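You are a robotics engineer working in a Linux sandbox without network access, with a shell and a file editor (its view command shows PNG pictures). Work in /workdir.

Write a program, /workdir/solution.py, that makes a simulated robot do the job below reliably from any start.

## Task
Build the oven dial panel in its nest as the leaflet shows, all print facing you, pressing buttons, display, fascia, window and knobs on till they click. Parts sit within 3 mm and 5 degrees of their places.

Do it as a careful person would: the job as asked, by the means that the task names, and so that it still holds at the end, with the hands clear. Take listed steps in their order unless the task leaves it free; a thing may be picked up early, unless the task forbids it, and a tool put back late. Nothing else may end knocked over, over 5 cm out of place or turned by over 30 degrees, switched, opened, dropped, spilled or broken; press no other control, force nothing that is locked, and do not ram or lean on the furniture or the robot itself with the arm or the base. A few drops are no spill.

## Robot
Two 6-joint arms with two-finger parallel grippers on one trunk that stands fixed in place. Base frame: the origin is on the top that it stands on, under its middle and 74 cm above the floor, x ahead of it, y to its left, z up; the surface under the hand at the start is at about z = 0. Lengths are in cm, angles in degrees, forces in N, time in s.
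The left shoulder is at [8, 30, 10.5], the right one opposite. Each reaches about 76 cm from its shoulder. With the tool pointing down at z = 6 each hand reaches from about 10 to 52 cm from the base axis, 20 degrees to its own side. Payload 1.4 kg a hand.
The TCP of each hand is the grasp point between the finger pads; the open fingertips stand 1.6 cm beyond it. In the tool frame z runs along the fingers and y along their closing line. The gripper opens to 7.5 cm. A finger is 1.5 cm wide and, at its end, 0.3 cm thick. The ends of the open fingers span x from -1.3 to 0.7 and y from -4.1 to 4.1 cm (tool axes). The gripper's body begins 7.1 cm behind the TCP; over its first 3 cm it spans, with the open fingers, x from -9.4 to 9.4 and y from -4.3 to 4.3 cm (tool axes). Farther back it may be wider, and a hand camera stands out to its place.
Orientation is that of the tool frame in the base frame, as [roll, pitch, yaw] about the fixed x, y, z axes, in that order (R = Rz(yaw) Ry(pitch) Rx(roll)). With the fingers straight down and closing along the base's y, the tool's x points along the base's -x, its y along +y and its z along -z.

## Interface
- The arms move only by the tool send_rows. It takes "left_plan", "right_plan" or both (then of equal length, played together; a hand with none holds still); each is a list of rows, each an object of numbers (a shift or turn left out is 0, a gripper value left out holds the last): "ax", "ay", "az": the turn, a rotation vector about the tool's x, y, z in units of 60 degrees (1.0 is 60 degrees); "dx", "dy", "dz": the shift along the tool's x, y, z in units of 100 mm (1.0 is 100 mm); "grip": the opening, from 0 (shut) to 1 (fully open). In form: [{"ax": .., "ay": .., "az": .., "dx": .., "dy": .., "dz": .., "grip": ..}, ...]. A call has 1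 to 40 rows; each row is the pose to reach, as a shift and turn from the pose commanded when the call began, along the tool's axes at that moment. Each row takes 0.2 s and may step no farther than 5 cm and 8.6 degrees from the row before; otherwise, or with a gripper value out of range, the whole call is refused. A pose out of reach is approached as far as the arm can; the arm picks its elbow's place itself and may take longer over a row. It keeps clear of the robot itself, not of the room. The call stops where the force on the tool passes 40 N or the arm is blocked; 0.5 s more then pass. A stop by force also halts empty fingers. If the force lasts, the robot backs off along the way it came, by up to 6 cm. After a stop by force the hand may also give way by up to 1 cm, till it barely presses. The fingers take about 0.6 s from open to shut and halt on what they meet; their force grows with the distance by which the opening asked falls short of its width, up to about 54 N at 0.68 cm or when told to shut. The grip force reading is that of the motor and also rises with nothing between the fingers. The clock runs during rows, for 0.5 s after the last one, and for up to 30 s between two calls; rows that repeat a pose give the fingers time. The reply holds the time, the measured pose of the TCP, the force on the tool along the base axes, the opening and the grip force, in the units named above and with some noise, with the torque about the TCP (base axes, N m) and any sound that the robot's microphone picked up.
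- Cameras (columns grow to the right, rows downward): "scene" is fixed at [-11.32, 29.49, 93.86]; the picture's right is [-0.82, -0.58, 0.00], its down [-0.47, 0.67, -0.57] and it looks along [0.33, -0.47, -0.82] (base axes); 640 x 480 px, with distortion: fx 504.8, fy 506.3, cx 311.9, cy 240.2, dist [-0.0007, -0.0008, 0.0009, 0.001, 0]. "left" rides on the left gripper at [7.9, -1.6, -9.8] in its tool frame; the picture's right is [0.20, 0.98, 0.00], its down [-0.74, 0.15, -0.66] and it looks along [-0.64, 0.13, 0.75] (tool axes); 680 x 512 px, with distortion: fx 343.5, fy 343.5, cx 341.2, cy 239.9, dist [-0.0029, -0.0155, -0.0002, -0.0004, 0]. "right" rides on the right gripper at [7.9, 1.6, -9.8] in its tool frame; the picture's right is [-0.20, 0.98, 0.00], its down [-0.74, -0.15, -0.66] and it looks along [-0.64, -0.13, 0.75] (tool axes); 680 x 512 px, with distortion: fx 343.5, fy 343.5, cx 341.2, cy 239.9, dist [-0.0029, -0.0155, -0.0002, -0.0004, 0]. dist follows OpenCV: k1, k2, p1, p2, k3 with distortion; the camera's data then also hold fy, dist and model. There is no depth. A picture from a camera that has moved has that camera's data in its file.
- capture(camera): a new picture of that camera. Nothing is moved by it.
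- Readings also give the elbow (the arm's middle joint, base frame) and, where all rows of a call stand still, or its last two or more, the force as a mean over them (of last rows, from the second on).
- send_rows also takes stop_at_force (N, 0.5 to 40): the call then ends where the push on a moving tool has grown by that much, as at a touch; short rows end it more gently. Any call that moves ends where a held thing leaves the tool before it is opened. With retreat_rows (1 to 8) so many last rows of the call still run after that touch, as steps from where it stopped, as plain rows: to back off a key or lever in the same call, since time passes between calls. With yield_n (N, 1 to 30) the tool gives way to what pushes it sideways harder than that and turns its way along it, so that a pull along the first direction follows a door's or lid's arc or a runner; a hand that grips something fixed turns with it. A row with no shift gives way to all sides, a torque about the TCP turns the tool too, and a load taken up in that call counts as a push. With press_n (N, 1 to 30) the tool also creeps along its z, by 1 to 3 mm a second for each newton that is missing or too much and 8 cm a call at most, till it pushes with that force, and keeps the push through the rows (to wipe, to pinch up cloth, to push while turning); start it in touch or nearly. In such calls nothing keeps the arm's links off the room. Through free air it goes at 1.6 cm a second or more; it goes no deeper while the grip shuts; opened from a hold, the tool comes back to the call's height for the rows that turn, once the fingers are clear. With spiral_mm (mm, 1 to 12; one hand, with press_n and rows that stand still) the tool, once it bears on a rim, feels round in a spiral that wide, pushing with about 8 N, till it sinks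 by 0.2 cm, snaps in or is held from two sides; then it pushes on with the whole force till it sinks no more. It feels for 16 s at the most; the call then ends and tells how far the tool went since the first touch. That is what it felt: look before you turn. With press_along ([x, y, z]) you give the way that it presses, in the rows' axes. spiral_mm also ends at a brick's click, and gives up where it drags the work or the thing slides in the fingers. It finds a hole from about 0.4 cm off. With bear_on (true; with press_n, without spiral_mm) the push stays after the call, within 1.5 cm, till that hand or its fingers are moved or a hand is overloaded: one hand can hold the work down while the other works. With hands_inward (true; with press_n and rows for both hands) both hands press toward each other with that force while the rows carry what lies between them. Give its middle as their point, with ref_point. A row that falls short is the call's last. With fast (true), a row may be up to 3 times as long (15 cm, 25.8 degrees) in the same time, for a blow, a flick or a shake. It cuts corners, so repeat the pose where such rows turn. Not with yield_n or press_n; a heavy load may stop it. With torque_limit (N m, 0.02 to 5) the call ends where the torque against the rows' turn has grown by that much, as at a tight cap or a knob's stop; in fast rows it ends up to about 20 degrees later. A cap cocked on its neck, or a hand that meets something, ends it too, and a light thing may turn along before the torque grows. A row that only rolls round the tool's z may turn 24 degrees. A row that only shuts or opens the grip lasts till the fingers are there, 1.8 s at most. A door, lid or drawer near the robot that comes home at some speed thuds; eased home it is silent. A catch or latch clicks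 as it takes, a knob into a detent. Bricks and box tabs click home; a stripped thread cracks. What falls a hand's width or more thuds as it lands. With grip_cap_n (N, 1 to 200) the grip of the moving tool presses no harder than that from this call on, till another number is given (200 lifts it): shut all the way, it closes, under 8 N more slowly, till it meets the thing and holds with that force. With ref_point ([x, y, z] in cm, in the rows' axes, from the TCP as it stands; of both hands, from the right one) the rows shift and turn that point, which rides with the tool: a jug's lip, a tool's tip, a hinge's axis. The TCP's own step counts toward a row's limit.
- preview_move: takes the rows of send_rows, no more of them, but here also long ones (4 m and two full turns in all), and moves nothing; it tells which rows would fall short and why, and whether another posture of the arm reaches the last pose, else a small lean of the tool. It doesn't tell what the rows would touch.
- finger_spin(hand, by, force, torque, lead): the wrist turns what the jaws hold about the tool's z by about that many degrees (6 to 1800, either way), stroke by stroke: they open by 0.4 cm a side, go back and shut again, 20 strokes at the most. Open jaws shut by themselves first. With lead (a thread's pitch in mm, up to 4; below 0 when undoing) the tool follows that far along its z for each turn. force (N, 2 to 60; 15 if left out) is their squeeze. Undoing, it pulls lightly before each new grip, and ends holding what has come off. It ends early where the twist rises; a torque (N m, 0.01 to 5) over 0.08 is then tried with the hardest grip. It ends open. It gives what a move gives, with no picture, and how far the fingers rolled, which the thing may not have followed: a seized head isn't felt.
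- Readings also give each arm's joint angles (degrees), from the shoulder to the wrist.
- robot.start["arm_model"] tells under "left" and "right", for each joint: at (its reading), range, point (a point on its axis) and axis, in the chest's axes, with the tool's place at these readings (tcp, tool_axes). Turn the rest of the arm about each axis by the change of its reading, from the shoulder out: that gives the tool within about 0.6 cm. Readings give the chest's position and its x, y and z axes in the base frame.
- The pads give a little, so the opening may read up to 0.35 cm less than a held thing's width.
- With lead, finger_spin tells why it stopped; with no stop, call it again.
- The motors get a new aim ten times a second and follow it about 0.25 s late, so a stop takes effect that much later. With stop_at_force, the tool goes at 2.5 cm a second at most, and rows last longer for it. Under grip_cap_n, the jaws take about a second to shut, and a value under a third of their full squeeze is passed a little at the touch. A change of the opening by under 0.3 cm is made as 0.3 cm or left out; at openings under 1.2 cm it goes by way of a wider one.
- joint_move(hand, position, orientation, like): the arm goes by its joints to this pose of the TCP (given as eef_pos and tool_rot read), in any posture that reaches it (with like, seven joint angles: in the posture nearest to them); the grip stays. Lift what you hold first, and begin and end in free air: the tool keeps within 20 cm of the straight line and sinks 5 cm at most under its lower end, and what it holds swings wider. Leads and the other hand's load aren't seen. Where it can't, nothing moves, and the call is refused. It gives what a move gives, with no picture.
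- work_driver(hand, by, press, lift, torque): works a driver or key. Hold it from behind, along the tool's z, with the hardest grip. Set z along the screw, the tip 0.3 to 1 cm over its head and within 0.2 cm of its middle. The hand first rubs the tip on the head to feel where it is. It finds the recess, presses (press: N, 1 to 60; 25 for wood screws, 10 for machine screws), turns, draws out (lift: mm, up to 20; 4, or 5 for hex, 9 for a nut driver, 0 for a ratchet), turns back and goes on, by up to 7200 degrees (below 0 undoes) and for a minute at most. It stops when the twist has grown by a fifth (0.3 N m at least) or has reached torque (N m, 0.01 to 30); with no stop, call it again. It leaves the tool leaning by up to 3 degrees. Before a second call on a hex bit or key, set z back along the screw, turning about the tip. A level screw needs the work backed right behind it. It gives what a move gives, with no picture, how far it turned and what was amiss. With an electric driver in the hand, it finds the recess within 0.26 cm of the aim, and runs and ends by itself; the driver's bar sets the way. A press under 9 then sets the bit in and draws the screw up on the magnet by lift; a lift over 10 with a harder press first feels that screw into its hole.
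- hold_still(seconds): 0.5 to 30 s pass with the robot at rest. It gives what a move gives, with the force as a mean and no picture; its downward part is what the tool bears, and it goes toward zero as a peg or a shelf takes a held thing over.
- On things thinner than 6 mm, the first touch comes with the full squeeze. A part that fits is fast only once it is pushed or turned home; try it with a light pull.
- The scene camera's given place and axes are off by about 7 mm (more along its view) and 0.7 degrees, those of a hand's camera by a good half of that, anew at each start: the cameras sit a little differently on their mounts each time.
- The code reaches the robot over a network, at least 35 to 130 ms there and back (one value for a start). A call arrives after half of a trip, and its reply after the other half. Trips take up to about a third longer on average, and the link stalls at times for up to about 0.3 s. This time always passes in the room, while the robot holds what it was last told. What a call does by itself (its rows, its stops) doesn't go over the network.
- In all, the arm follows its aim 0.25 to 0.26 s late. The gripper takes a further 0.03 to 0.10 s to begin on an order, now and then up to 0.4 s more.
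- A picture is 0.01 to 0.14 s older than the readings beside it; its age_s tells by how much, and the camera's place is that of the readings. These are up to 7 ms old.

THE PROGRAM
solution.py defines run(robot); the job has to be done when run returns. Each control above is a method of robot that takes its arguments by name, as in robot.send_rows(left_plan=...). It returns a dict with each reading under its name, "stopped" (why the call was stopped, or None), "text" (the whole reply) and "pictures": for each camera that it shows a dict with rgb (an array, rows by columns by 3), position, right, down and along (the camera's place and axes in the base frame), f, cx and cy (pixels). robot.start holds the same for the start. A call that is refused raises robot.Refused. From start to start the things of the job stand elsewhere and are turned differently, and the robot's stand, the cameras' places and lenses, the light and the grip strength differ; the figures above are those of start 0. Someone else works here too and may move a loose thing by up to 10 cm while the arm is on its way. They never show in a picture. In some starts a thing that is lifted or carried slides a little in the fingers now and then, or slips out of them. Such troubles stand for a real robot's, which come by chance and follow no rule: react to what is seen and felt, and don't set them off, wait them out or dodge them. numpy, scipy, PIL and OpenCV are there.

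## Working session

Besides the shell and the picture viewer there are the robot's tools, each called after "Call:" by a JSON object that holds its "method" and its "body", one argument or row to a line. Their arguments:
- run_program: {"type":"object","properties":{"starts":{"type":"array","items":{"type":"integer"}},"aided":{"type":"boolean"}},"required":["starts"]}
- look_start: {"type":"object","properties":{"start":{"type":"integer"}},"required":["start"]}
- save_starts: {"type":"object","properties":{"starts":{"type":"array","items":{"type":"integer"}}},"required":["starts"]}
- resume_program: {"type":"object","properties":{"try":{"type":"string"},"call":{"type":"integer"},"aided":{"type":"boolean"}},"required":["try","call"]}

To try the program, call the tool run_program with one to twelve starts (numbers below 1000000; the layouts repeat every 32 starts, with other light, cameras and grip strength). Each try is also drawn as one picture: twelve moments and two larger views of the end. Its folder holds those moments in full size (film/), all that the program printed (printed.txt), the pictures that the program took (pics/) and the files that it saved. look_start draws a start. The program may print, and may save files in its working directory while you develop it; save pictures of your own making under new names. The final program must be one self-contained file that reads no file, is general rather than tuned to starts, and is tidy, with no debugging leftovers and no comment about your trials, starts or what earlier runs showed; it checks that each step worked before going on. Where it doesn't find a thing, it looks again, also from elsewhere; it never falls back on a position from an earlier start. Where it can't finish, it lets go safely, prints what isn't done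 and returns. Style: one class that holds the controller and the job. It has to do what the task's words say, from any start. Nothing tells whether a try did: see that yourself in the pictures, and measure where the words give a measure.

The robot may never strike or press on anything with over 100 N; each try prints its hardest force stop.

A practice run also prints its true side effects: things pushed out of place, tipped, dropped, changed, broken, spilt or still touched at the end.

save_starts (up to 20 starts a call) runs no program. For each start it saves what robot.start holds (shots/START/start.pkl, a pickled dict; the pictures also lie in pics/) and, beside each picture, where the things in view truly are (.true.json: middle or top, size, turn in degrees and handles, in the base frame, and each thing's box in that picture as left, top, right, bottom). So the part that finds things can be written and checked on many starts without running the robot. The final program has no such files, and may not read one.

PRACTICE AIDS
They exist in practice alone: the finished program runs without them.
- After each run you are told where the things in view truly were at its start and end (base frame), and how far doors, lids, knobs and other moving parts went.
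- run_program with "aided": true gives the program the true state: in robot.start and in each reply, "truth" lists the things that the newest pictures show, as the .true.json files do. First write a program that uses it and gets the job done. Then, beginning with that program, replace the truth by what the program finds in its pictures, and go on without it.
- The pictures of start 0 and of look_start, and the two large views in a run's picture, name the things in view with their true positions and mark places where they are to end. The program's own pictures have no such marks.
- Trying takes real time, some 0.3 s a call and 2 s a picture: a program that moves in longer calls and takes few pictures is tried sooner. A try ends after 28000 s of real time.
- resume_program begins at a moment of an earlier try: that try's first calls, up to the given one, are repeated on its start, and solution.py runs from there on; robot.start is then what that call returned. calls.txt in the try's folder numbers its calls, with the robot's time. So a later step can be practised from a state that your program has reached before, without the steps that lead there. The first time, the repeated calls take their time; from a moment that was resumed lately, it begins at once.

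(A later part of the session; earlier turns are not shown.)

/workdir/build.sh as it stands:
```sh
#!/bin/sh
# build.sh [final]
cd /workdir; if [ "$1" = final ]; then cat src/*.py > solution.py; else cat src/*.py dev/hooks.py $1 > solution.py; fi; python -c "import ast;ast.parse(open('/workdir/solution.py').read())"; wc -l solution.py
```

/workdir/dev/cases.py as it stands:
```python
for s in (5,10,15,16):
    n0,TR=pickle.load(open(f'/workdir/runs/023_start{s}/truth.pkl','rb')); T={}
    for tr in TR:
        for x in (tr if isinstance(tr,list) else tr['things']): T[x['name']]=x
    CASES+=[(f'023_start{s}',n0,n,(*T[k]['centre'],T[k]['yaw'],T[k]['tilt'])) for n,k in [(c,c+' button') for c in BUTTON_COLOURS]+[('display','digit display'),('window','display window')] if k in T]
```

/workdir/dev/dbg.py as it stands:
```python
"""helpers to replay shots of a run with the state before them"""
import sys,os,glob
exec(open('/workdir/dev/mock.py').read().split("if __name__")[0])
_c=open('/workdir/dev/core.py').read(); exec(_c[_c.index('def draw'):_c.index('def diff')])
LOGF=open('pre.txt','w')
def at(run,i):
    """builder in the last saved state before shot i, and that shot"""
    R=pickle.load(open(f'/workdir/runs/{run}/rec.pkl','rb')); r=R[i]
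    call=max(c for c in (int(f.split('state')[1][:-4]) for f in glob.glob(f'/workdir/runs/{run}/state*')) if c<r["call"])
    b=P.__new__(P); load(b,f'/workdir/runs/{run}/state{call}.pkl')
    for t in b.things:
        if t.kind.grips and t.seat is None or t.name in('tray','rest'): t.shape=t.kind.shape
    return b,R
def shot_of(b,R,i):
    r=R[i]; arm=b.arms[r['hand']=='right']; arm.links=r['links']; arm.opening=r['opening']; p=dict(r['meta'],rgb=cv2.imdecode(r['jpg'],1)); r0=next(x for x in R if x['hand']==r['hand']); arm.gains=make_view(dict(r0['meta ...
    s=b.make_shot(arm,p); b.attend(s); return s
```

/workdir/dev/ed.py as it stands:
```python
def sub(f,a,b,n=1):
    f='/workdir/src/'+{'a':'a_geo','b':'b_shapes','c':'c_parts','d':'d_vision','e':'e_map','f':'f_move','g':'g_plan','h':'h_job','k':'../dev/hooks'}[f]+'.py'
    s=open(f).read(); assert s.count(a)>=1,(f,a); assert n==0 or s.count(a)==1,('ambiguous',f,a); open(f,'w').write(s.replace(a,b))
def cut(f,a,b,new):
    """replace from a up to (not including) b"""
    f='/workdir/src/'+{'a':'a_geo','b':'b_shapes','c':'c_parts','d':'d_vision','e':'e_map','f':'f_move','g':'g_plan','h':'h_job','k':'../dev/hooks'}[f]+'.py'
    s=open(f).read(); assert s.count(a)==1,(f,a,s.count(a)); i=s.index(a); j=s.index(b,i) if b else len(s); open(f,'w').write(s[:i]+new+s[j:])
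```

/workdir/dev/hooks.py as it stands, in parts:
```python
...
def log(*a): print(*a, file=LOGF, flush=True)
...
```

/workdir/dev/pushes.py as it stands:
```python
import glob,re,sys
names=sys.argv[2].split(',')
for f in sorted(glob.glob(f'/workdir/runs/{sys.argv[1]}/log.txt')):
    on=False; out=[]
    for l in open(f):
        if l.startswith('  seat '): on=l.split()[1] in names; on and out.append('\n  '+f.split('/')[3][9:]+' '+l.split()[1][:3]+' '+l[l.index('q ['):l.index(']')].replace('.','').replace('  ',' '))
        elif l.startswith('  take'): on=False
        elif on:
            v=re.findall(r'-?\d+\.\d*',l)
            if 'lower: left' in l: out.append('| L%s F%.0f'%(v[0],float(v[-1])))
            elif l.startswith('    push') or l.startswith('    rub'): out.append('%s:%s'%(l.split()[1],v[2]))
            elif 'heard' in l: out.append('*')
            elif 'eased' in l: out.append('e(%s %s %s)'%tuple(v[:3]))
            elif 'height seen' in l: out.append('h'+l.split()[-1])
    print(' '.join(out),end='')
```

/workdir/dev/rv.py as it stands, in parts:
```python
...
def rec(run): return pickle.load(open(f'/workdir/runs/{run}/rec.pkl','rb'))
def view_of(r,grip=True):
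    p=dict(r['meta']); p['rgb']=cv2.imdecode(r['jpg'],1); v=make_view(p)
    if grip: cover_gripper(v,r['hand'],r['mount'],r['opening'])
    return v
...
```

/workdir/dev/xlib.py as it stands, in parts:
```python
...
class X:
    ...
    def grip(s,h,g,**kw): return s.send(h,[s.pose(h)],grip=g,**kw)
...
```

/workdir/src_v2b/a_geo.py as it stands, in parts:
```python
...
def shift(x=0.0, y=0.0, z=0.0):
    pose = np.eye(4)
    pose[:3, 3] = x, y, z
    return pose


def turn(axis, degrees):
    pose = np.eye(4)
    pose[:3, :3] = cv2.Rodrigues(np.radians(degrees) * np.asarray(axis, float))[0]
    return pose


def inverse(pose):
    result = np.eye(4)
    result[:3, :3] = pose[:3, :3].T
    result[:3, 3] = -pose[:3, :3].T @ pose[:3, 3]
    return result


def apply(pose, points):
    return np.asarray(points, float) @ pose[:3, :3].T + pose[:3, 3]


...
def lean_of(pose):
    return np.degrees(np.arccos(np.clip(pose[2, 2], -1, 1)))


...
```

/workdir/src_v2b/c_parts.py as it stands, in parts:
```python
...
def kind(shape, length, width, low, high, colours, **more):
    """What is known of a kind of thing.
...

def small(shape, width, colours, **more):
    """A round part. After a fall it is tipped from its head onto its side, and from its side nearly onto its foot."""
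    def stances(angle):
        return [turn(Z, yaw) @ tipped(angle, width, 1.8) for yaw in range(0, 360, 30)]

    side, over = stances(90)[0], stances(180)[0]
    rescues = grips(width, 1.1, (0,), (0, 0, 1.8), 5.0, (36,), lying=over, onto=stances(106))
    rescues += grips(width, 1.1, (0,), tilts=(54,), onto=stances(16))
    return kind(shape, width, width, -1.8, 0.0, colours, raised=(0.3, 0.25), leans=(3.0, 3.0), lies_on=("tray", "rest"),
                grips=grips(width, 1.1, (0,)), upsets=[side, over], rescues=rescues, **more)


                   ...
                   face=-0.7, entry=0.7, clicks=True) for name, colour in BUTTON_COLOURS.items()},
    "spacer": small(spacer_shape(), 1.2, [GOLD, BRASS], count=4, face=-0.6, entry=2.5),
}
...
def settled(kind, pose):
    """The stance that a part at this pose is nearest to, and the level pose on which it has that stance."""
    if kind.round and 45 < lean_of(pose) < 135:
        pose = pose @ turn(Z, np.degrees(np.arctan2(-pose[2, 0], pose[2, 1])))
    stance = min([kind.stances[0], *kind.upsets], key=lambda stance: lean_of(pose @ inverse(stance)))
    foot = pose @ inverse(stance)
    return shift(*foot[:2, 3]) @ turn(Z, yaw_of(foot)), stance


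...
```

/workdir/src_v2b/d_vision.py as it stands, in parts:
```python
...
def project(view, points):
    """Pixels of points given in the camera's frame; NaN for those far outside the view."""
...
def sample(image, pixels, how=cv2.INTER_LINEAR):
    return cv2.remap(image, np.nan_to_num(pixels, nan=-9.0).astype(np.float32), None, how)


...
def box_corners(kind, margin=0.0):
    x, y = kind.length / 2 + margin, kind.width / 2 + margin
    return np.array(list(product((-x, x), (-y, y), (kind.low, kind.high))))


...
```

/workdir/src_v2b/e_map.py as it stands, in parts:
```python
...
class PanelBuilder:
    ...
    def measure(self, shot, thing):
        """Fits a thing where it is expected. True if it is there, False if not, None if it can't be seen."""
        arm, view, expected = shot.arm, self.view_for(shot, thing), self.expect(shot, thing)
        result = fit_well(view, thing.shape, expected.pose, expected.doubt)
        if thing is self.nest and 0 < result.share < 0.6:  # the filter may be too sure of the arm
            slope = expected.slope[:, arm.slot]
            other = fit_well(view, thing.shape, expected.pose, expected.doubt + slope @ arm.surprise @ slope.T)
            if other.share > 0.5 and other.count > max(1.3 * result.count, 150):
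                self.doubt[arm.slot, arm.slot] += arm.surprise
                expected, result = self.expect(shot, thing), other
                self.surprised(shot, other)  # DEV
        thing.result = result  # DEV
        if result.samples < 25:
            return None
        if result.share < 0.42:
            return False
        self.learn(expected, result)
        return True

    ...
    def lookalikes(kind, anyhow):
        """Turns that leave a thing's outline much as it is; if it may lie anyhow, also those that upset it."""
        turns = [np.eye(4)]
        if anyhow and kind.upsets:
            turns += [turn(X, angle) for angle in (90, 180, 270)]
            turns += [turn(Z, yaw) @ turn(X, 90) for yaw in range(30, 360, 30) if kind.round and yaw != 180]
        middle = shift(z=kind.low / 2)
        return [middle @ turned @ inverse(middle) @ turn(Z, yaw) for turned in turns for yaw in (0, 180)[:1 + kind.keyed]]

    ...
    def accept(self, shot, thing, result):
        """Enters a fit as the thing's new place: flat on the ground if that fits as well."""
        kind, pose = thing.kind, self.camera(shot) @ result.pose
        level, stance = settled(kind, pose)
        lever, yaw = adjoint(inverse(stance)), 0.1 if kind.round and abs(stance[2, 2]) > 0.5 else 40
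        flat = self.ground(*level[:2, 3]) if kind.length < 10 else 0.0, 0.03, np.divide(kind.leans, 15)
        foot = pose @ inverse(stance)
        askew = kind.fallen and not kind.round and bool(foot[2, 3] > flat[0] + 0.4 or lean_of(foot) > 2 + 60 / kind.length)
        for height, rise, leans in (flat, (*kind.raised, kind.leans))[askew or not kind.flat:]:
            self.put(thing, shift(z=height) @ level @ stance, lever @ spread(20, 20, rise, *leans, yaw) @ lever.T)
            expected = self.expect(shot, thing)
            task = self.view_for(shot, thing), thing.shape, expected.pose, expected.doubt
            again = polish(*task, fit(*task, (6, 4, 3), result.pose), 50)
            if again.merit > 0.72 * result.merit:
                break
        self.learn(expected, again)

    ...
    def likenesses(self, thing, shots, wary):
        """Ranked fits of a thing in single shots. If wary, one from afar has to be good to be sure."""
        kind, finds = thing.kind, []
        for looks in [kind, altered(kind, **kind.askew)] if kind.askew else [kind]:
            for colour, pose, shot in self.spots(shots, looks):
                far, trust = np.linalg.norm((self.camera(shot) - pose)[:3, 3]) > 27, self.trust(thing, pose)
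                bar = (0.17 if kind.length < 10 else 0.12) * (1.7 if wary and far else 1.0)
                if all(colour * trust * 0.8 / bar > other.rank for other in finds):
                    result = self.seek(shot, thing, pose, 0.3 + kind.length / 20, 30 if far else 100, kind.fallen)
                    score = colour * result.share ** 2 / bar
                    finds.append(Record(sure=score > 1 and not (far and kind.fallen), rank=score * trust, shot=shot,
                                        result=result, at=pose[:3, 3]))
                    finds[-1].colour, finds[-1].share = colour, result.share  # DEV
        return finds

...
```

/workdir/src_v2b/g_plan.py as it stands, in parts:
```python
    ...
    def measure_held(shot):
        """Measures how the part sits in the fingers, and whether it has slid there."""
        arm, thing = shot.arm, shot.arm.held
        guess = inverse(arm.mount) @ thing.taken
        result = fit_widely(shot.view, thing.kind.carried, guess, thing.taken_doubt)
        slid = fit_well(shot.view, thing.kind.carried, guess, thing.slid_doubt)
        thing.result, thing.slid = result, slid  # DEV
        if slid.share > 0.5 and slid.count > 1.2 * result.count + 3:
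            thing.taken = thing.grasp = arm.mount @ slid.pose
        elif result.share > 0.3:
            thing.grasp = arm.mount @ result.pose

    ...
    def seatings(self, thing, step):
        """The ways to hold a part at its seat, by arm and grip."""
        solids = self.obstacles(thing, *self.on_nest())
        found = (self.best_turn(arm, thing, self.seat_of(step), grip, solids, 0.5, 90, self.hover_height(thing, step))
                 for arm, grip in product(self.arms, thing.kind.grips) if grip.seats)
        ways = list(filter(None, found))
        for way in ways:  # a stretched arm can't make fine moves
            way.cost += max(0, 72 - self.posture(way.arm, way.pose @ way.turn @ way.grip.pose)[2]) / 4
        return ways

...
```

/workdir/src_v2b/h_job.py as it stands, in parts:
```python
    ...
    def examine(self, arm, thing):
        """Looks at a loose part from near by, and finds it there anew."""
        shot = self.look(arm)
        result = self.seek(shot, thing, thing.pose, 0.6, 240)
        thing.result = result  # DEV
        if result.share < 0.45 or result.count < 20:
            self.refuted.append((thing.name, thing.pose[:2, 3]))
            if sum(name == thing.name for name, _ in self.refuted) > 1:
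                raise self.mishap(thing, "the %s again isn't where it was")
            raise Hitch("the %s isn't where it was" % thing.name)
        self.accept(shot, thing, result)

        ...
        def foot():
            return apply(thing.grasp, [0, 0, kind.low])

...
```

View /workdir/view/a.png

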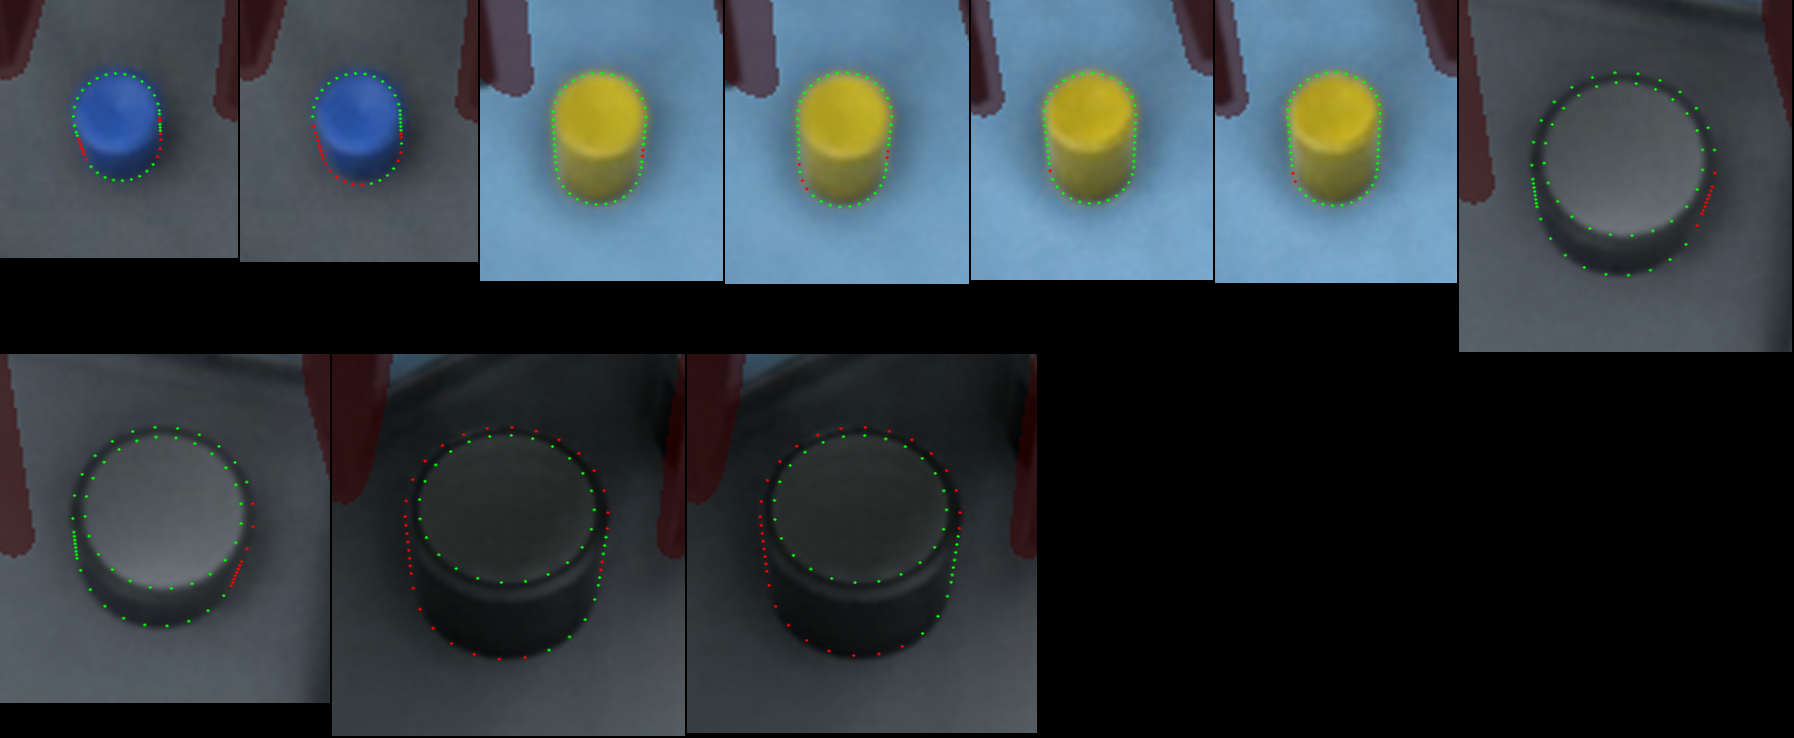

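```bash
cd /workdir; cat > dev/slids.py <<'E'
import glob,re,sys
for f in sorted(sum((glob.glob(f'/workdir/runs/{r}_start*/log.txt') for r in sys.argv[1:]),[])):
    L=open(f).read().split('\n')
    for i,l in enumerate(L):
        if 'SLID' in l:
            a=max(j for j in range(i) if 'taken:' in L[j]); b=next((j for j in range(i,len(L)) if L[j].startswith(('STEP','END'))),len(L))
            seq=''.join('S' if 'SLID' in x else 'h' if ' held ' in x else 'L' if 'lower: left' in x else '*' if 'heard' in x else 'D' if 'set down' in x else '!' if 'HITCH' in x else '' for x in L[a:b])
            print(f.split('/')[3].replace('_start',' '),re.sub(r'\s+',' ',l.replace(' held','').replace('SLID','')),seq[:30])
E
python dev/slids.py 020 024 028
```

```text
020 82  #43 board s0.26 n43 | s0.65 n106 [-0.23 -0.06 0.26 -0.15 -2.45 -0.78] w 0.80 ShhhL
020 82  #113 fascia s0.38 n152 | s0.57 n227 [-0.23 0. 0.07 -0.75 0.18 0.19] w 5.76 hhhhLShhhLhhhLhhhhLhhhLhhhLhhh
020 83  #122 knob s0.19 n6 | s0.51 n16 [ 0.18 0. 0.19 -0.18 0.88 -0. ] w 2.64 hShL*
020 85  #13 plate s0.51 n101 | s0.69 n129 [ 0.65 -0.05 0.49 0.14 1.8 -0.48] w 5.73 SShhL
020 85  #14 plate s0.65 n121 | s0.83 n154 [ 0.1 0.04 0.29 -0.18 -1.88 0.28] w 5.73 SShhL
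024 70  #85 display s0.65 n25 | s0.78 n34 [ 0.04 -0.32 0.25 -3.47 0.78 2.47] w 4.88 DSL
024 73  #78 orange s0.11 n2 | s0.91 n11 [ 0.14 0.02 0.21 0.05 -2.96 -0. ] w 1.23 ShhL*
024 89  #86 display s0.40 n58 | s0.76 n111 [-0. 0.22 0.1 0.91 0.2 0.07] w 4.87 ShhhL*
024 90  #73 plate s0.20 n39 | s0.73 n145 [-0.14 -0. 0.1 -0.44 5.72 0.03] w 5.72 hhhhLhhhhLhhhhLhhhhLhhhhLhhhhL
024 92  #110 fascia s0.39 n147 | s0.66 n245 [-0.41 -0.01 0.05 0.18 0.08 0.76] w 5.74 DSL
024 95  #112 knob s0.41 n14 | s0.63 n21 [ 0.08 -0.01 0.15 -0.03 1.14 0. ] w 2.70 hShL*
028 100  #105 display s0.23 n16 | s0.79 n124 [-0.01 -0.2 0.11 -1. -0.08 -0.01] w 4.88 DSL
028 101  #13 plate s0.37 n67 | s0.60 n113 [ 0.05 0.01 -0.29 0.29 0.18 -0.04] w 5.70 hShhL
028 102  #134 knob s0.42 n14 | s0.56 n20 [-0.19 -0. 0.19 0.05 1.81 0.01] w 2.67 hShL*
028 103  #76 orange s0.52 n8 | s0.89 n13 [ 0.14 0.01 0.28 0.04 3.74 -0. ] w 1.29 hShL*
028 103  #92 white s0.95 n10 | s0.75 n18 [ 0.1 0.12 -0.07 0.11 -19.1 0.02] w 1.29 hS!DhL
028 103  #187 knob s0.28 n10 | s0.59 n20 [ 0.08 -0. 0.1 -0.09 0.9 -0. ] w 2.69 ShhL*
028 104  #105 window s0.48 n42 | s0.63 n55 [ 0.18 -0.02 0.14 0.04 -0.01 0.39] w 2.88 ShhL*
028 97  #77 yellow s0.22 n2 | s0.67 n11 [ 0.21 0.13 -0.45 0.36 -0.79 0.01] w 1.27 DSL
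028 97  #120 display s0.59 n14 | s0.56 n38 [ 0.05 0.11 0.4 -23.42 1.97 2.71] w 4.90 DSL
028 99  #30 spacer s0.04 n0 | s0.53 n14 [-0.05 -0.05 -0.49 0.02 -1.96 0. ] w 1.01 ShhL
028 99  #80 blue s0.29 n4 | s0.71 n9 [ 0.07 0.03 0.17 0.07 -2.74 0. ] w 1.27 hhSL*
```

```bash
cd /workdir; L=runs/028_start106/log.txt; n=$(grep -n "seat board" $L | head -1 | cut -d: -f1); sed -n "$((n-8)),$((n+200))p" $L | awk '/SEATED/{print; exit} {print}' | grep -v "stage\|nest\|settle\|push 6" | awk '/held/{if (h) next; h=1} /lower/{h=0} {print}' | cut -c1-130;  python dev/pushes.py "02[48]_start*" board | cut -c1-200 | awk 'NF>18'
```

```text
    SEATED spacer [-0.05  0.02 -0.03 -0.12  0.13 90.  ]
  106 boa q [ -70  48  58  73  12 -110 | L0.53 F5 6:0.39 12:0.24 e(0.07 -0.06 0.65) | L0.55 F5 6:0.42 12:0.29 e(-0.17 -0.05 0.69) | L0.56 F3 6:0.49 12:0.32 e(-0.16 0.36 0.66) | L0.60 F6 6:0.42 12:0.28
```

```bash
cd /workdir; L=runs/028_start106/log.txt; n=$(grep -n "seat board" $L | head -1 | cut -d: -f1); sed -n "$((n-6)),$((n+200))p" $L | awk 'NR>6 && /SEATED/{print; exit} {print}' | grep -v "stage\|push 6" | cut -c1-130 | (head -34; echo ...; tail -n 14); grep -n "take board\|set down" $L | cut -c1-150
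```

```text
  take board [37.78 29.94  0.12] left tilt 15 w 3.8  cost 0.3 q [-13.  23. 106.  59.  12. -77.] call 340
      #99 accept board s0.72 n468 [37.77 29.85  0.13] yaw -0.5 lean 0.8 
      #100 board s0.70 n442 True moved [-0.02 -0.03 -0.04  0.02  0.09  0.04]
    settle 0 calls [-0.13  0.03  0.16] [ 0.04 -0.17  0.21]
    settle 1 calls [-0.06  0.01 -0.03] [0.09 0.03 0.26]
    taken: w 3.67 off [-0.   -0.01  0.02 -0.08  0.    0.  ]
  seat board q [ -70.   48.   58.   73.   12. -110.] call 349
      #101 held board s0.67 n430 | s0.68 n434 vs taken [ 0.    0.01 -0.04  0.23  0.03 -0.14] w 3.67
      #101 nest s0.66 n198 True moved [ 0.14  0.1   0.1   0.43 -0.03 -0.14]
      #102 held board s0.72 n460 | s0.72 n460 vs taken [ 0.01  0.01 -0.04  0.14  0.06 -0.16] w 3.67
      #102 nest s0.79 n189 True moved [ 0.03  0.01  0.03  0.06 -0.03  0.1 ]
    settle 8 calls [-0.02  0.08  0.11] [0.87 0.01 0.02]
      #103 held board s0.71 n458 | s0.71 n458 vs taken [ 0.    0.01 -0.04  0.12  0.02 -0.13] w 3.67
      #103 nest s0.76 n182 True moved [ 0.05  0.04 -0.04  0.01  0.02  0.02]
    settle 2 calls [-0.03  0.    0.04] [0.83 0.03 0.1 ]
      #104 held board s0.72 n463 | s0.72 n463 vs taken [ 0.    0.01 -0.04  0.14  0.03 -0.13] w 3.67
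      #104 nest s0.79 n180 True moved [ 0.04 -0.02  0.02  0.02  0.02 -0.02]
    settle 0 calls [-0.01  0.03  0.01] [ 0.89 -0.02  0.12]
    lower: left 0.53 [ 0.   -0.18  0.53] [-0.41 -0.37 -0.16] F [0.1, -4.7, 4.8]
    push 12 [-0.1  -0.17  0.24 -0.15  1.45 -0.23] F [-2.0, 2.0, 12.5]
    eased [ 0.07 -0.06  0.65] F [-0.5, 1.3, -0.8]
      #105 held board s0.71 n455 | s0.71 n456 vs taken [ 0.    0.01 -0.03 -0.7   0.08 -0.14] w 3.67
      #105 nest s0.82 n179 True moved [-0.   -0.04 -0.03  0.03  0.19 -0.04]
      #106 held board s0.71 n458 | s0.71 n458 vs taken [ 0.    0.01 -0.03 -0.73  0.08 -0.15] w 3.67
      #106 nest s0.79 n176 True moved [ 0.08 -0.01  0.04  0.04 -0.08 -0.01]
    settle 3 calls [ 0.02 -0.05  0.09] [ 0.26  0.05 -0.06]
      #107 held board s0.71 n456 | s0.71 n454 vs taken [ 0.    0.01 -0.03 -0.69  0.08 -0.16] w 3.67
      #107 nest s0.79 n173 True moved [-0.01 -0.05 -0.04 -0.08  0.18 -0.08]
    settle 5 calls [-0.05 -0.    0.01] [ 0.56  0.2  -0.21]
      #108 held board s0.71 n454 | s0.71 n454 vs taken [ 0.    0.01 -0.03 -0.72  0.1  -0.16] w 3.67
      #108 nest s0.80 n182 True moved [ 0.02  0.01  0.01  0.05  0.07 -0.02]
    settle 0 calls [-0.06  0.    0.  ] [ 0.57  0.27 -0.21]
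    lower: left 0.55 [ 0.06 -0.14  0.55] [-0.22 -0.76 -0.17] F [-0.1, -5.0, 5.1]
    push 12 [-0.15 -0.1   0.29  0.05  1.11 -0.55] F [1.1, -4.1, 15.8]
...
4:  take board [34.52 12.39  1.51] left tilt 0 w 3.8  cost 0.1 q [-25.  30.  88.  67.  -3.  24.] call 29
12:  set down at [37.63 29.65  0.16] 0 lean 0 q [  9.  19. 108.  58.  -3.  82.]
39:  set down at [13.65 -0.46  0.  ] -90 lean 0 q [-76.  36.  85.  77.   1. -13.]
201:  take board [37.78 29.94  0.12] left tilt 15 w 3.8  cost 0.3 q [-13.  23. 106.  59.  12. -77.] call 340
```

```bash
cd /workdir/dev; export OMP_NUM_THREADS=1 OPENBLAS_NUM_THREADS=1; cat > /tmp/e1.py <<'E'
from ed import *
sub('e',"""        foot = pose @ inverse(stance)
        askew = kind.fallen and not kind.round and bool(foot[2, 3] > flat[0] + 0.4 or lean_of(foot) > 2 + 60 / kind.length)
""","""        askew = kind.fallen and not kind.round and bool(sorted(apply(pose, box_corners(kind))[:, 2])[3] > flat[0] + 0.8)
""")
sub('e',"if again.merit > 0.72 * result.merit:","if again.merit > (0.4 if kind.round else 0.72) * result.merit:")
sub('e',"if result.share < 0.42:","if result.share < (0.28 if thing.kind.round else 0.42):")
sub('h',"if result.share < 0.45 or result.count < 20:","if result.share < (0.3 if thing.kind.round else 0.45) or result.count < 13:")
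sub('e',"bar = (0.17 if kind.length < 10 else 0.12) * (1.7 if wary and far else 1.0)","bar = (0.12 if kind.length > 10 or thing.name == \"knob\" and not far else 0.17) * (1.7 if wary and far else 1.0)")
sub('g',"if slid.share > 0.5 and","if slid.share > max(0.5, result.share) and")
sub('g',"way.grip.pose)[2]) / 4","way.grip.pose)[2]) / 2")
sub('e',"""        if anyhow and kind.upsets:
            turns += [turn(X, angle) for angle in (90, 180, 270)]
            turns += [turn(Z, yaw) @ turn(X, 90) for yaw in range(30, 360, 30) if kind.round and yaw != 180]
""","""        for upset in kind.upsets if anyhow else ():
            rolls = kind.round and abs(upset[2, 2]) < 0.5
            turns += [turn(Z, yaw) @ shift(*-upset[:3, 3]) @ upset for yaw in range(0, 360, 30 if rolls else 360)]
""")
sub('c',"""    return kind(shape, width, width, -1.8, 0.0, colours, raised=(0.3, 0.25), leans=(3.0, 3.0), lies_on=("tray", "rest"),
                grips=grips(width, 1.1, (0,)), upsets=[side, over], rescues=rescues, **more)""","""    return kind(shape, width, width, -1.8, 0.0, colours, raised=(0.3, 0.25), leans=(3.0, 3.0), lies_on=("tray", "rest"),
                grips=grips(width, 1.1, (0,)), upsets=[side, over] if headed else [side], rescues=rescues, **more)""")
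sub('c',"def small(shape, width, colours, **more):","def small(shape, width, colours, headed=True, **more):")
sub('c',"count=4, face=-0.6","headed=False, count=4, face=-0.6")
E
PYTHONPATH=. python /tmp/e1.py; ../build.sh; (python t_fall.py 0 2 4 6 7 8 9 10 11 20 23 26 > /tmp/o1 2>&1 & python t_fall.py 1 3 5 12 13 14 15 16 17 18 34 35 > /tmp/o2 2>&1; wait); cat /tmp/o1 /tmp/o2 | grep "=>" | sed 's/np.float64//g' | cut -c1-200
```

```text
1921 solution.py
Still running in the background as job /tmp/bash_jobs.1000/13dad46b2b40 (pid 11464).
```

```bash
cat /tmp/bash_jobs.1000/13dad46b2b40/stdout | cut -c1-170; cd /workdir/dev;  cat > /tmp/t2.py <<'E'
from rv import *
ims=[]
for s in range(96,108):
    R=rec(f'028_start{s}'); best={}
    for r in R:
        for f in r['fits']:
            if f[0] in('board','window') and f[2]>.6 and (f[0]=='window' or f[4]<=6) and f[3]>best.get(f[0],(0,))[0]: best[f[0]]=(f[3],r,f[1])
    row=[]
    for n,(L,W) in (('board',(19,5)),('window',(6.5,5))):
        _,r,p=best[n]; v=view_of(r,False); x,y=np.meshgrid(np.arange(-L/2,L/2,1/22),-np.arange(-W/2,W/2,1/22))
        row.append(np.uint8(np.clip(sample(v.rgb,project(v,apply(p,np.dstack([x,y,0*x])))),0,255)))
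    ims.append(np.hstack(row))
cv2.imwrite('/workdir/view/a.png',np.hstack([np.vstack(ims[:6]),np.vstack(ims[6:])])[...,::-1])
E
PYTHONPATH=. python /tmp/t2.py
```

```text
1921 solution.py
0 ('026_start85', 0, 'fascia') [ 27.1 -31.7   4.9 -99. ] => [ 27.  -31.8   4.8] yaw -99 lean 20 cpu 75
2 ('025_start85', 0, 'fascia') [ 37.3 -38.7   1.7  71. ] => [ 37.3 -38.9   1.6] yaw 71 lean 179 cpu 72
4 ('024_start86', 32, 'plate') [16.1 59.9  1.4 59.6  0. ] => [16.1 59.9  1.4] yaw 60 lean 0 cpu 17
6 ('024_start87', 117, 'fascia') [41.9 -4.1  1.6 94.6  0. ] => [41.8 -4.1  1.6] yaw 95 lean 0 cpu 85
7 ('023_start5', 45, 'plate') [ 24.9  17.1   1.6 113.    1. ] => [24.9 17.1  1.4] yaw 114 lean 4 cpu 21
8 ('023_start5', 45, 'board') [ 45.5  33.2   1.7 -73.    0. ] => [45.4 33.2  1.5] yaw -73 lean 1 cpu 26
9 ('023_start5', 45, 'fascia') [ 43.1 -36.8   1.7 -74.    0. ] => [ 43.3 -36.7   1.6] yaw -74 lean 0 cpu 63
10 ('023_start10', 43, 'plate') [ 26.1  18.    2.1 -79.   14. ] => [25.9 18.   1.9] yaw -79 lean 18 cpu 18
11 ('023_start10', 43, 'board') [ 39.   21.1   2.7 -58.    5. ] => [38.9 20.9  2.6] yaw -58 lean 5 cpu 24
   hints err [(0.1)] 20 ('023_start5', 45, 'orange') [ 28.7 -44.5   1.1  -5.   90. ] => [ 29.  -44.5   1.1] yaw -5 lean 90 cpu 2
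   hints err [(0.4), (49.0), (69.4)] 23 ('023_start5', 45, 'blue') [ 36.6 -46.4   0.7 -62.   90. ] => [ 37.  -46.3   0.7] yaw -61 lean 90 cpu 4
   hints err [(0.2)] 26 ('023_start5', 45, 'window') [ 40.8  19.6   1.5 -72.   19. ] => [40.7 19.5  1.5] yaw 108 lean 18 cpu 2
1 ('026_start85', 24, 'fascia') [ 27.1 -31.7   4.9 -99. ] => [ 27.1 -31.7   4.6] yaw -99 lean 20 cpu 75
3 ('025_start85', 28, 'fascia') [ 38.2 -50.4   1.7 133. ] => [ 38.  -50.4   1.7] yaw 133 lean 178 cpu 94
5 ('024_start87', 103, 'fascia') [43.8 -6.2  1.7 93.8  0. ] => [43.7 -6.2  1.6] yaw 94 lean 0 cpu 87
12 ('023_start10', 43, 'fascia') [ 42.3 -45.6   1.7 -93.    0. ] => [ 42.5 -45.8   1.6] yaw -93 lean 0 cpu 67
13 ('023_start15', 45, 'plate') [21.2 50.2  2.2 41.   4. ] => [21.1 50.1  2. ] yaw 41 lean 4 cpu 19
14 ('023_start15', 45, 'board') [ 33.5  47.7   3.1 -92.    0. ] => [33.5 47.8  3.1] yaw -92 lean 1 cpu 22
15 ('023_start15', 45, 'fascia') [ 46.6 -21.8   1.7 114.    0. ] => [ 46.8 -21.8   1.6] yaw 114 lean 1 cpu 72
16 ('023_start16', 46, 'plate') [  32.2   45.1    3.2 -116.    18. ] => [32.  45.2  3. ] yaw -116 lean 22 cpu 17
17 ('023_start16', 46, 'board') [ 20.8  50.6   1.7 -88.    0. ] => [20.8 50.6  1.6] yaw -88 lean 1 cpu 43
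18 ('023_start16', 46, 'fascia') [ 44.9 -18.6   1.7 136.    0. ] => [ 45.1 -18.6   1.7] yaw 136 lean 0 cpu 83
   hints err [(0.3)] 34 ('023_start10', 43, 'window') [ 40.8   7.6   1.4 -92.    0. ] => [40.8  7.4  1.4] yaw 88 lean 0 cpu 3
   hints err [(0.7)] 35 ('023_start15', 45, 'red') [ 36.6 -29.3   0.7 -90.   90. ] => [ 36.9 -29.2   0.7] yaw -90 lean 90 cpu 1
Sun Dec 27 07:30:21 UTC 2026Traceback (most recent call last):
  File "/tmp/t2.py", line 1, in <module>
    from rv import *
  File "/workdir/dev/rv.py", line 2, in <module>
    from core import *
  File "/workdir/dev/core.py", line 2, in <module>
    for _f in sorted(glob.glob('/workdir/src/[a-d]_*.py')): exec(compile(open(_f).read(),_f,'exec'))
                                                            ~~~~^^^^^^^^^^^^^^^^^^^^^^^^^^^^^^^^^^^^
  File "/workdir/src/a_geo.py", line 8, in <module>
    import cv2
ModuleNotFoundError: No module named 'cv2'
```

View /workdir/view/a.png

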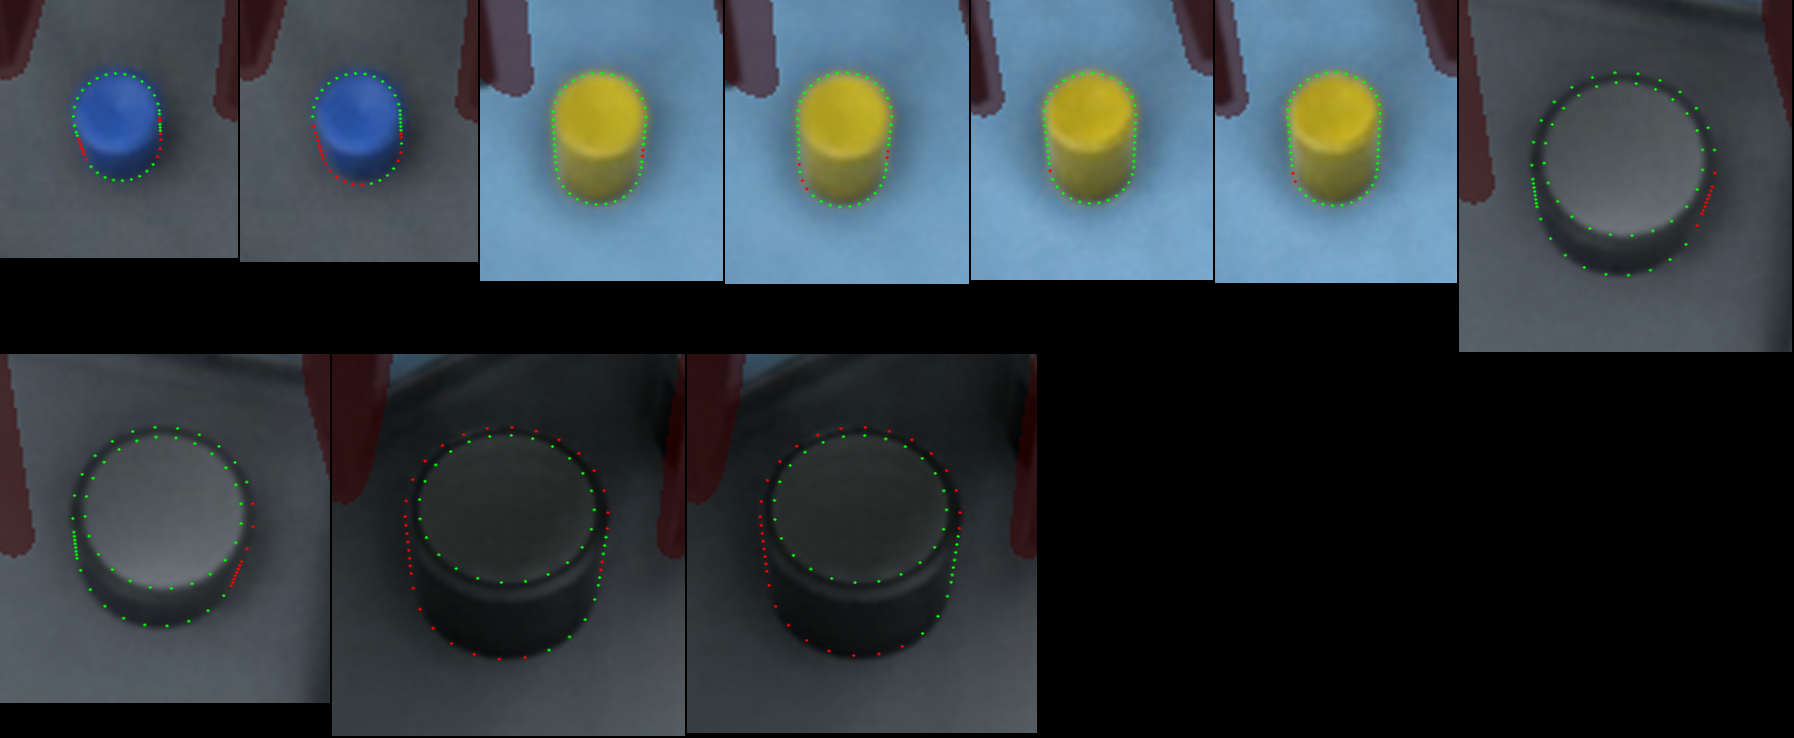

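```bash
cd /workdir/dev; cp /tmp/t2.py t2.py; python t2.py
```

```text
(no output)
```

View /workdir/view/a.png

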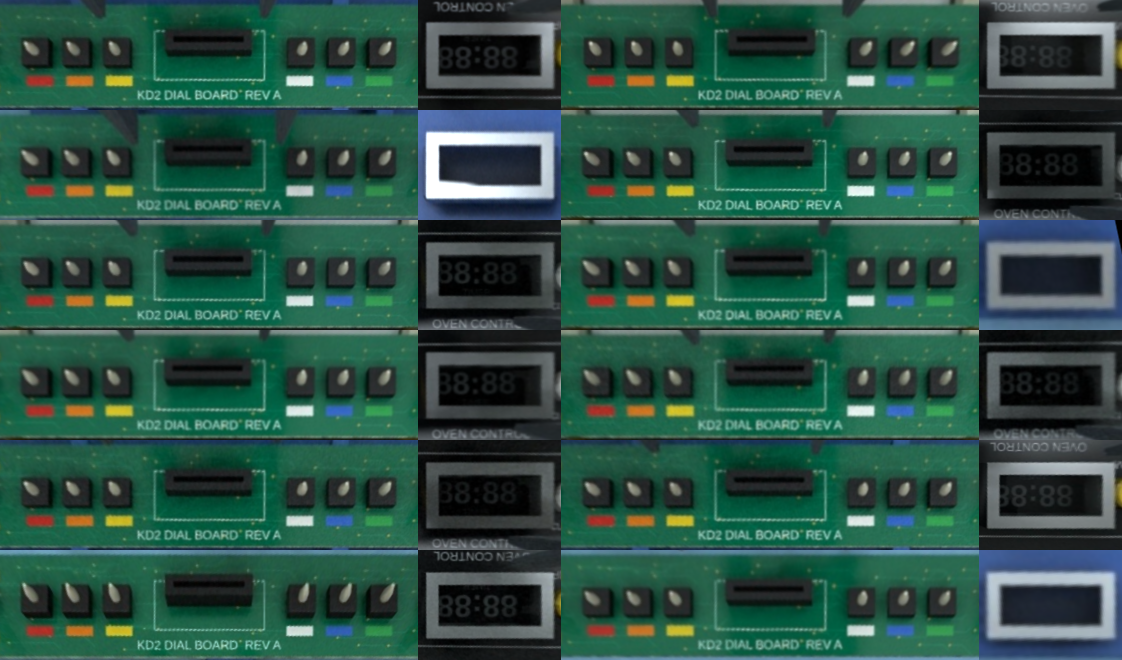

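```bash
cd /workdir/dev; export OMP_NUM_THREADS=1 OPENBLAS_NUM_THREADS=1; cat mock.py | cut -c1-220; cat ../src/a_geo.py
```

```text
"""Dry run of the job with ideal vision: python mock.py STATE.pkl|start ..."""
import sys,os,pickle,time,zlib
os.makedirs('/tmp/mock',exist_ok=True); os.chdir('/tmp/mock')
exec(compile(open('/workdir/solution.py').read(),'/workdir/solution.py','exec'))
class Refused(Exception): pass
class Mock:
    Refused=Refused
    def __init__(s,pic): s.pic=pic; s.aim={}; s.q={}; s.open={'left':0,'right':0}; s.low=99
    def reply(s,text=''):
        r=dict(stopped=None,text=text,clock=0)
        for h in HANDS:
            T=tool_pose(h,s.q[h]); r[h+'_eef_pos']=T[:3,3]; r[h+'_tool_rot']=Rotation.from_matrix(T[:3,:3]).as_euler('xyz',True); r[h+'_gripper_width']=s.open[h]; r[h+'_wrist_force']=0; r[h+'_joint angles']=[0]*7
        return r
    def send_rows(s,**k):
        (key,plan),=k.items(); h=key[:-5]; prev=a=s.aim[h]; arm=s.b.arms[h=='right']
        for row in plan:
            T=a@to_pose(np.array([row[k]*v for k,v in zip(ROW_KEYS,ROW_UNITS)])); d=to_twist(inverse(prev)@T); prev=T
            assert np.linalg.norm(d[:3])<=5 and np.linalg.norm(d[3:])<=8.6,d
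            q=joints_for(h,T); assert q is not None; pl=PLAY+[0,.0165*np.hypot(*(joint_frames(h,q)[3][:2,3]-SHOULDER[h][:2])),0,0,0,0]; s.q[h]=np.clip(s.q[h],q-pl,q+pl)
        s.aim[h]=T; g=plan[-1]['grip']*7.5; names=[f.name for f in traceback.extract_stack()]
        if g>0 or not arm.held: s.open[h]=g
        if g==0 and 'take' in names and not arm.held: s.open[h]=s.width-.1
        return s.reply('heard: snap' if 'push' in names and s.b.steps[0].name not in('plate','spacer','board') else '')
    def capture(s,camera):
        p=dict(s.pic); arm=s.b.arms[camera=='right']; C=tool_pose(camera,s.q[camera])@arm.given_mount
        p.update(position=C[:3,3],right=C[:3,0],down=C[:3,1],along=C[:3,2]); return dict(pictures={camera:p})
P=PanelBuilder; FULL=os.environ.get('FULL')
def fake(pose): return Record(pose=pose,share=.9,count=99.,information=np.zeros((6,6)))
def patch():
    P.measure=lambda self,shot,t:True
    P.seek=lambda self,shot,t,pose,w,e:fake(inverse(self.camera(shot))@pose)
    P.accept=lambda self,shot,t,r:None; P.height_seen=lambda self,arm,t,step,turned:(setattr(t,"pose",self.seat_of(step)),0.0)[1]
    if not FULL: P.measure_held=lambda self,shot:None
    wrap('take',lambda self,t,pick:setattr(M,'width',pick.grip.width))
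def from_survey(s):
    L=pickle.load(open(f'/workdir/runs/010_start{s}/log.pkl','rb')); start=dict(L[0][3]); start['pictures']={'left':L[0][2],'right':L[1][2]}
    b=P(Record(start=start)); shots=[]; b.calls=0; b.surveying=True
    for tag,h,p,r,t in L:
        arm=b.arms[h=='right']; arm.opening=r[h+'_gripper_width']; arm.links=joints_for(h,read_tool(r,h))
        if tag=='start': b.find_mount(arm,p)
        elif tag!='open': shots.append(b.make_shot(arm,p))
    for th in b.things: b.find_leaflet(th,shots) if th.name=='leaflet' else b.find(th,shots)
    for arm in b.arms: arm.command=arm.joints=arm.links; arm.aim=tool_pose(arm.hand,arm.links); arm.grip=0
    b.calls=s; save(b); b.surveying=False
if __name__=='__main__':
    LOGF=open('pre.txt','w')
    for a in sys.argv[1:]:
        if a.isdigit() and not os.path.exists(f'state{a}.pkl'): from_survey(int(a))
    patch(); save=lambda s:None
    pic=pickle.load(open('/workdir/shots/0/start.pkl','rb'))['pictures']['left']
    for a in sys.argv[1:]:
        M=Mock(pic); b=P.__new__(P); load(b,f'state{a}.pkl' if a.isdigit() else a); M.start=dict(pictures=dict(left=0,right=0)); b.robot=c=Counting(M); c.b=M.b=b; b.calls=0; b.surveying=False
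        for arm in b.arms: M.aim[arm.hand]=arm.aim; M.q[arm.hand]=arm.joints
        b.find_mount=lambda *a:1; b.survey=b.clear_hands; T0=time.time(); tag=a if a.isdigit() else a.split('start')[1].split('/')[0]; LOGF=open(f'log{tag}.txt','w'); NOTES.clear(); REC.clear(); MAX_HITCHES=2
        try: b.build()
        except Exception as e: str(e)=="hitches" or print(traceback.format_exc()[-700:])
        L=open(f'log{tag}.txt').read().split('\n')
        print(tag,'calls',b.calls,'t %.0f'%(time.time()-T0),NOTES,'relays',[L[i-k].split()[1] for i,l in enumerate(L) if l.startswith('  set down') for k in [next(k for k in range(50) if L[i-k].startswith('  take '))]],'
"""Builds the oven dial panel in its nest.

Lengths are in cm and angles in degrees. Poses are 4 x 4 matrices.
"""
from itertools import cycle, islice, product, takewhile
from types import SimpleNamespace as Record

import cv2
import numpy as np
from scipy.linalg import block_diag
from scipy.spatial.transform import Rotation

# ---------------------------------------------------------------- geometry

X, Y, Z = np.eye(3)


def shift(x=0.0, y=0.0, z=0.0):
    pose = np.eye(4)
    pose[:3, 3] = x, y, z
    return pose


def turn(axis, degrees):
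    pose = np.eye(4)
    pose[:3, :3] = cv2.Rodrigues(np.radians(degrees) * np.asarray(axis, float))[0]
    return pose


def inverse(pose):
    result = np.eye(4)
    result[:3, :3] = pose[:3, :3].T
    result[:3, 3] = -pose[:3, :3].T @ pose[:3, 3]
    return result


def apply(pose, points):
    return np.asarray(points, float) @ pose[:3, :3].T + pose[:3, 3]


def to_pose(twist):
    """Pose from a shift (cm) and a rotation vector (degrees)."""
    return shift(*twist[:3]) @ turn(twist[3:], 1.0)


def to_twist(pose):
    return np.append(pose[:3, 3], Rotation.from_matrix(pose[:3, :3]).as_rotvec(degrees=True))


def adjoint(pose):
    """Maps a small twist in the pose's own frame to the outer frame."""
    rot, (x, y, z) = pose[:3, :3], np.radians(pose[:3, 3])
    result = np.zeros((6, 6))
    result[:3, :3] = result[3:, 3:] = rot
    result[:3, 3:] = np.array([[0, -z, y], [z, 0, -x], [-y, x, 0]]) @ rot
    return result


def spread(*sigmas):
    return np.diag(np.square(sigmas))


def yaw_of(pose):
    return np.degrees(np.arctan2(pose[1, 0], pose[0, 0]))


def lean_of(pose):
    return np.degrees(np.arccos(np.clip(pose[2, 2], -1, 1)))


def altered(record, **changes):
    return Record(**{**vars(record), **changes})


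def unit(vectors):
    return vectors / (np.linalg.norm(vectors, axis=-1, keepdims=True) + 1e-9)


def upward(tool):
    """The steepest way up between a tool's fingers."""
    return unit(Z - tool[2, 1] * tool[:3, 1])


# ---------------------------------------------------------------- the arms

SHOULDER = {"left": np.array([6.0, 30.0, 10.5]), "right": np.array([6.0, -30.0, 10.5])}
JOINT_LOW = np.array([-140.0, -88.0, 20.0, -88.0, -88.0, -118.0])
JOINT_HIGH = np.array([140.0, 118.0, 175.0, 88.0, 88.0, 118.0])
UPPER_ARM, FOREARM, WRIST = 26.4, (24.5, 0.0, 6.0), 7.4
TOOL = (4.4, 0.0, 16.63)
DOWN = turn(Y, 180)


def joint_frames(hand, q):
    """The frames of the six joints and, last, of the tool."""
    links = (turn(Z, q[0]), shift(x=2) @ turn(Y, q[1]), shift(z=UPPER_ARM) @ turn(Y, q[2] - 90),
             shift(*FOREARM) @ turn(Y, q[3] - 90), shift(z=-WRIST) @ turn(X, q[4]), turn(Z, q[5]),
             DOWN @ shift(*TOOL))
    frames = [shift(*SHOULDER[hand])]
    for link in links:
        frames.append(frames[-1] @ link)
    return frames[1:]


def tool_pose(hand, q):
    return joint_frames(hand, q)[-1]


def joint_twists(frames):
    """How a degree of each joint moves the tool, as twists in the base frame."""
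    return np.column_stack([adjoint(frame)[:, axis] for frame, axis in zip(frames, (5, 4, 4, 4, 3, 5))])


def joints_for(hand, pose):
    """Joint angles that give the tool this pose; beyond the arm's length they leave the joints' range."""
    wrist = apply(pose, np.negative(TOOL)) - SHOULDER[hand]
    azimuth = np.degrees(np.arctan2(wrist[1], wrist[0]))
    pitch, side, roll = Rotation.from_matrix((turn(Z, -azimuth) @ pose @ DOWN)[:3, :3]).as_euler("YXZ")
    out, up = np.hypot(*wrist[:2]) - 2 + WRIST * np.sin(pitch), wrist[2] + WRIST * np.cos(pitch)
    forearm = np.linalg.norm(FOREARM)
    cosine = np.clip((out ** 2 + up ** 2 - UPPER_ARM ** 2 - forearm ** 2) / (2 * UPPER_ARM * forearm), -1, 1)
    bend = np.arccos(cosine)
    shoulder = np.arctan2(out, up) - np.arctan2(forearm * np.sin(bend), UPPER_ARM + forearm * cosine)
    elbow = bend + np.arctan2(FOREARM[2], FOREARM[0])
    return np.append(azimuth, np.degrees([shoulder, elbow, pitch + np.pi - shoulder - elbow, side, roll]))


def read_tool(reply, hand):
    pose = shift(*reply[hand + "_eef_pos"])
    pose[:3, :3] = Rotation.from_euler("xyz", reply[hand + "_tool_rot"], degrees=True).as_matrix()
    return pose


def read_camera(picture):
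    pose = shift(*picture["position"])
    pose[:3, :3] = Rotation.from_matrix(np.transpose([picture[k] for k in ("right", "down", "along")])).as_matrix()
    return pose
```

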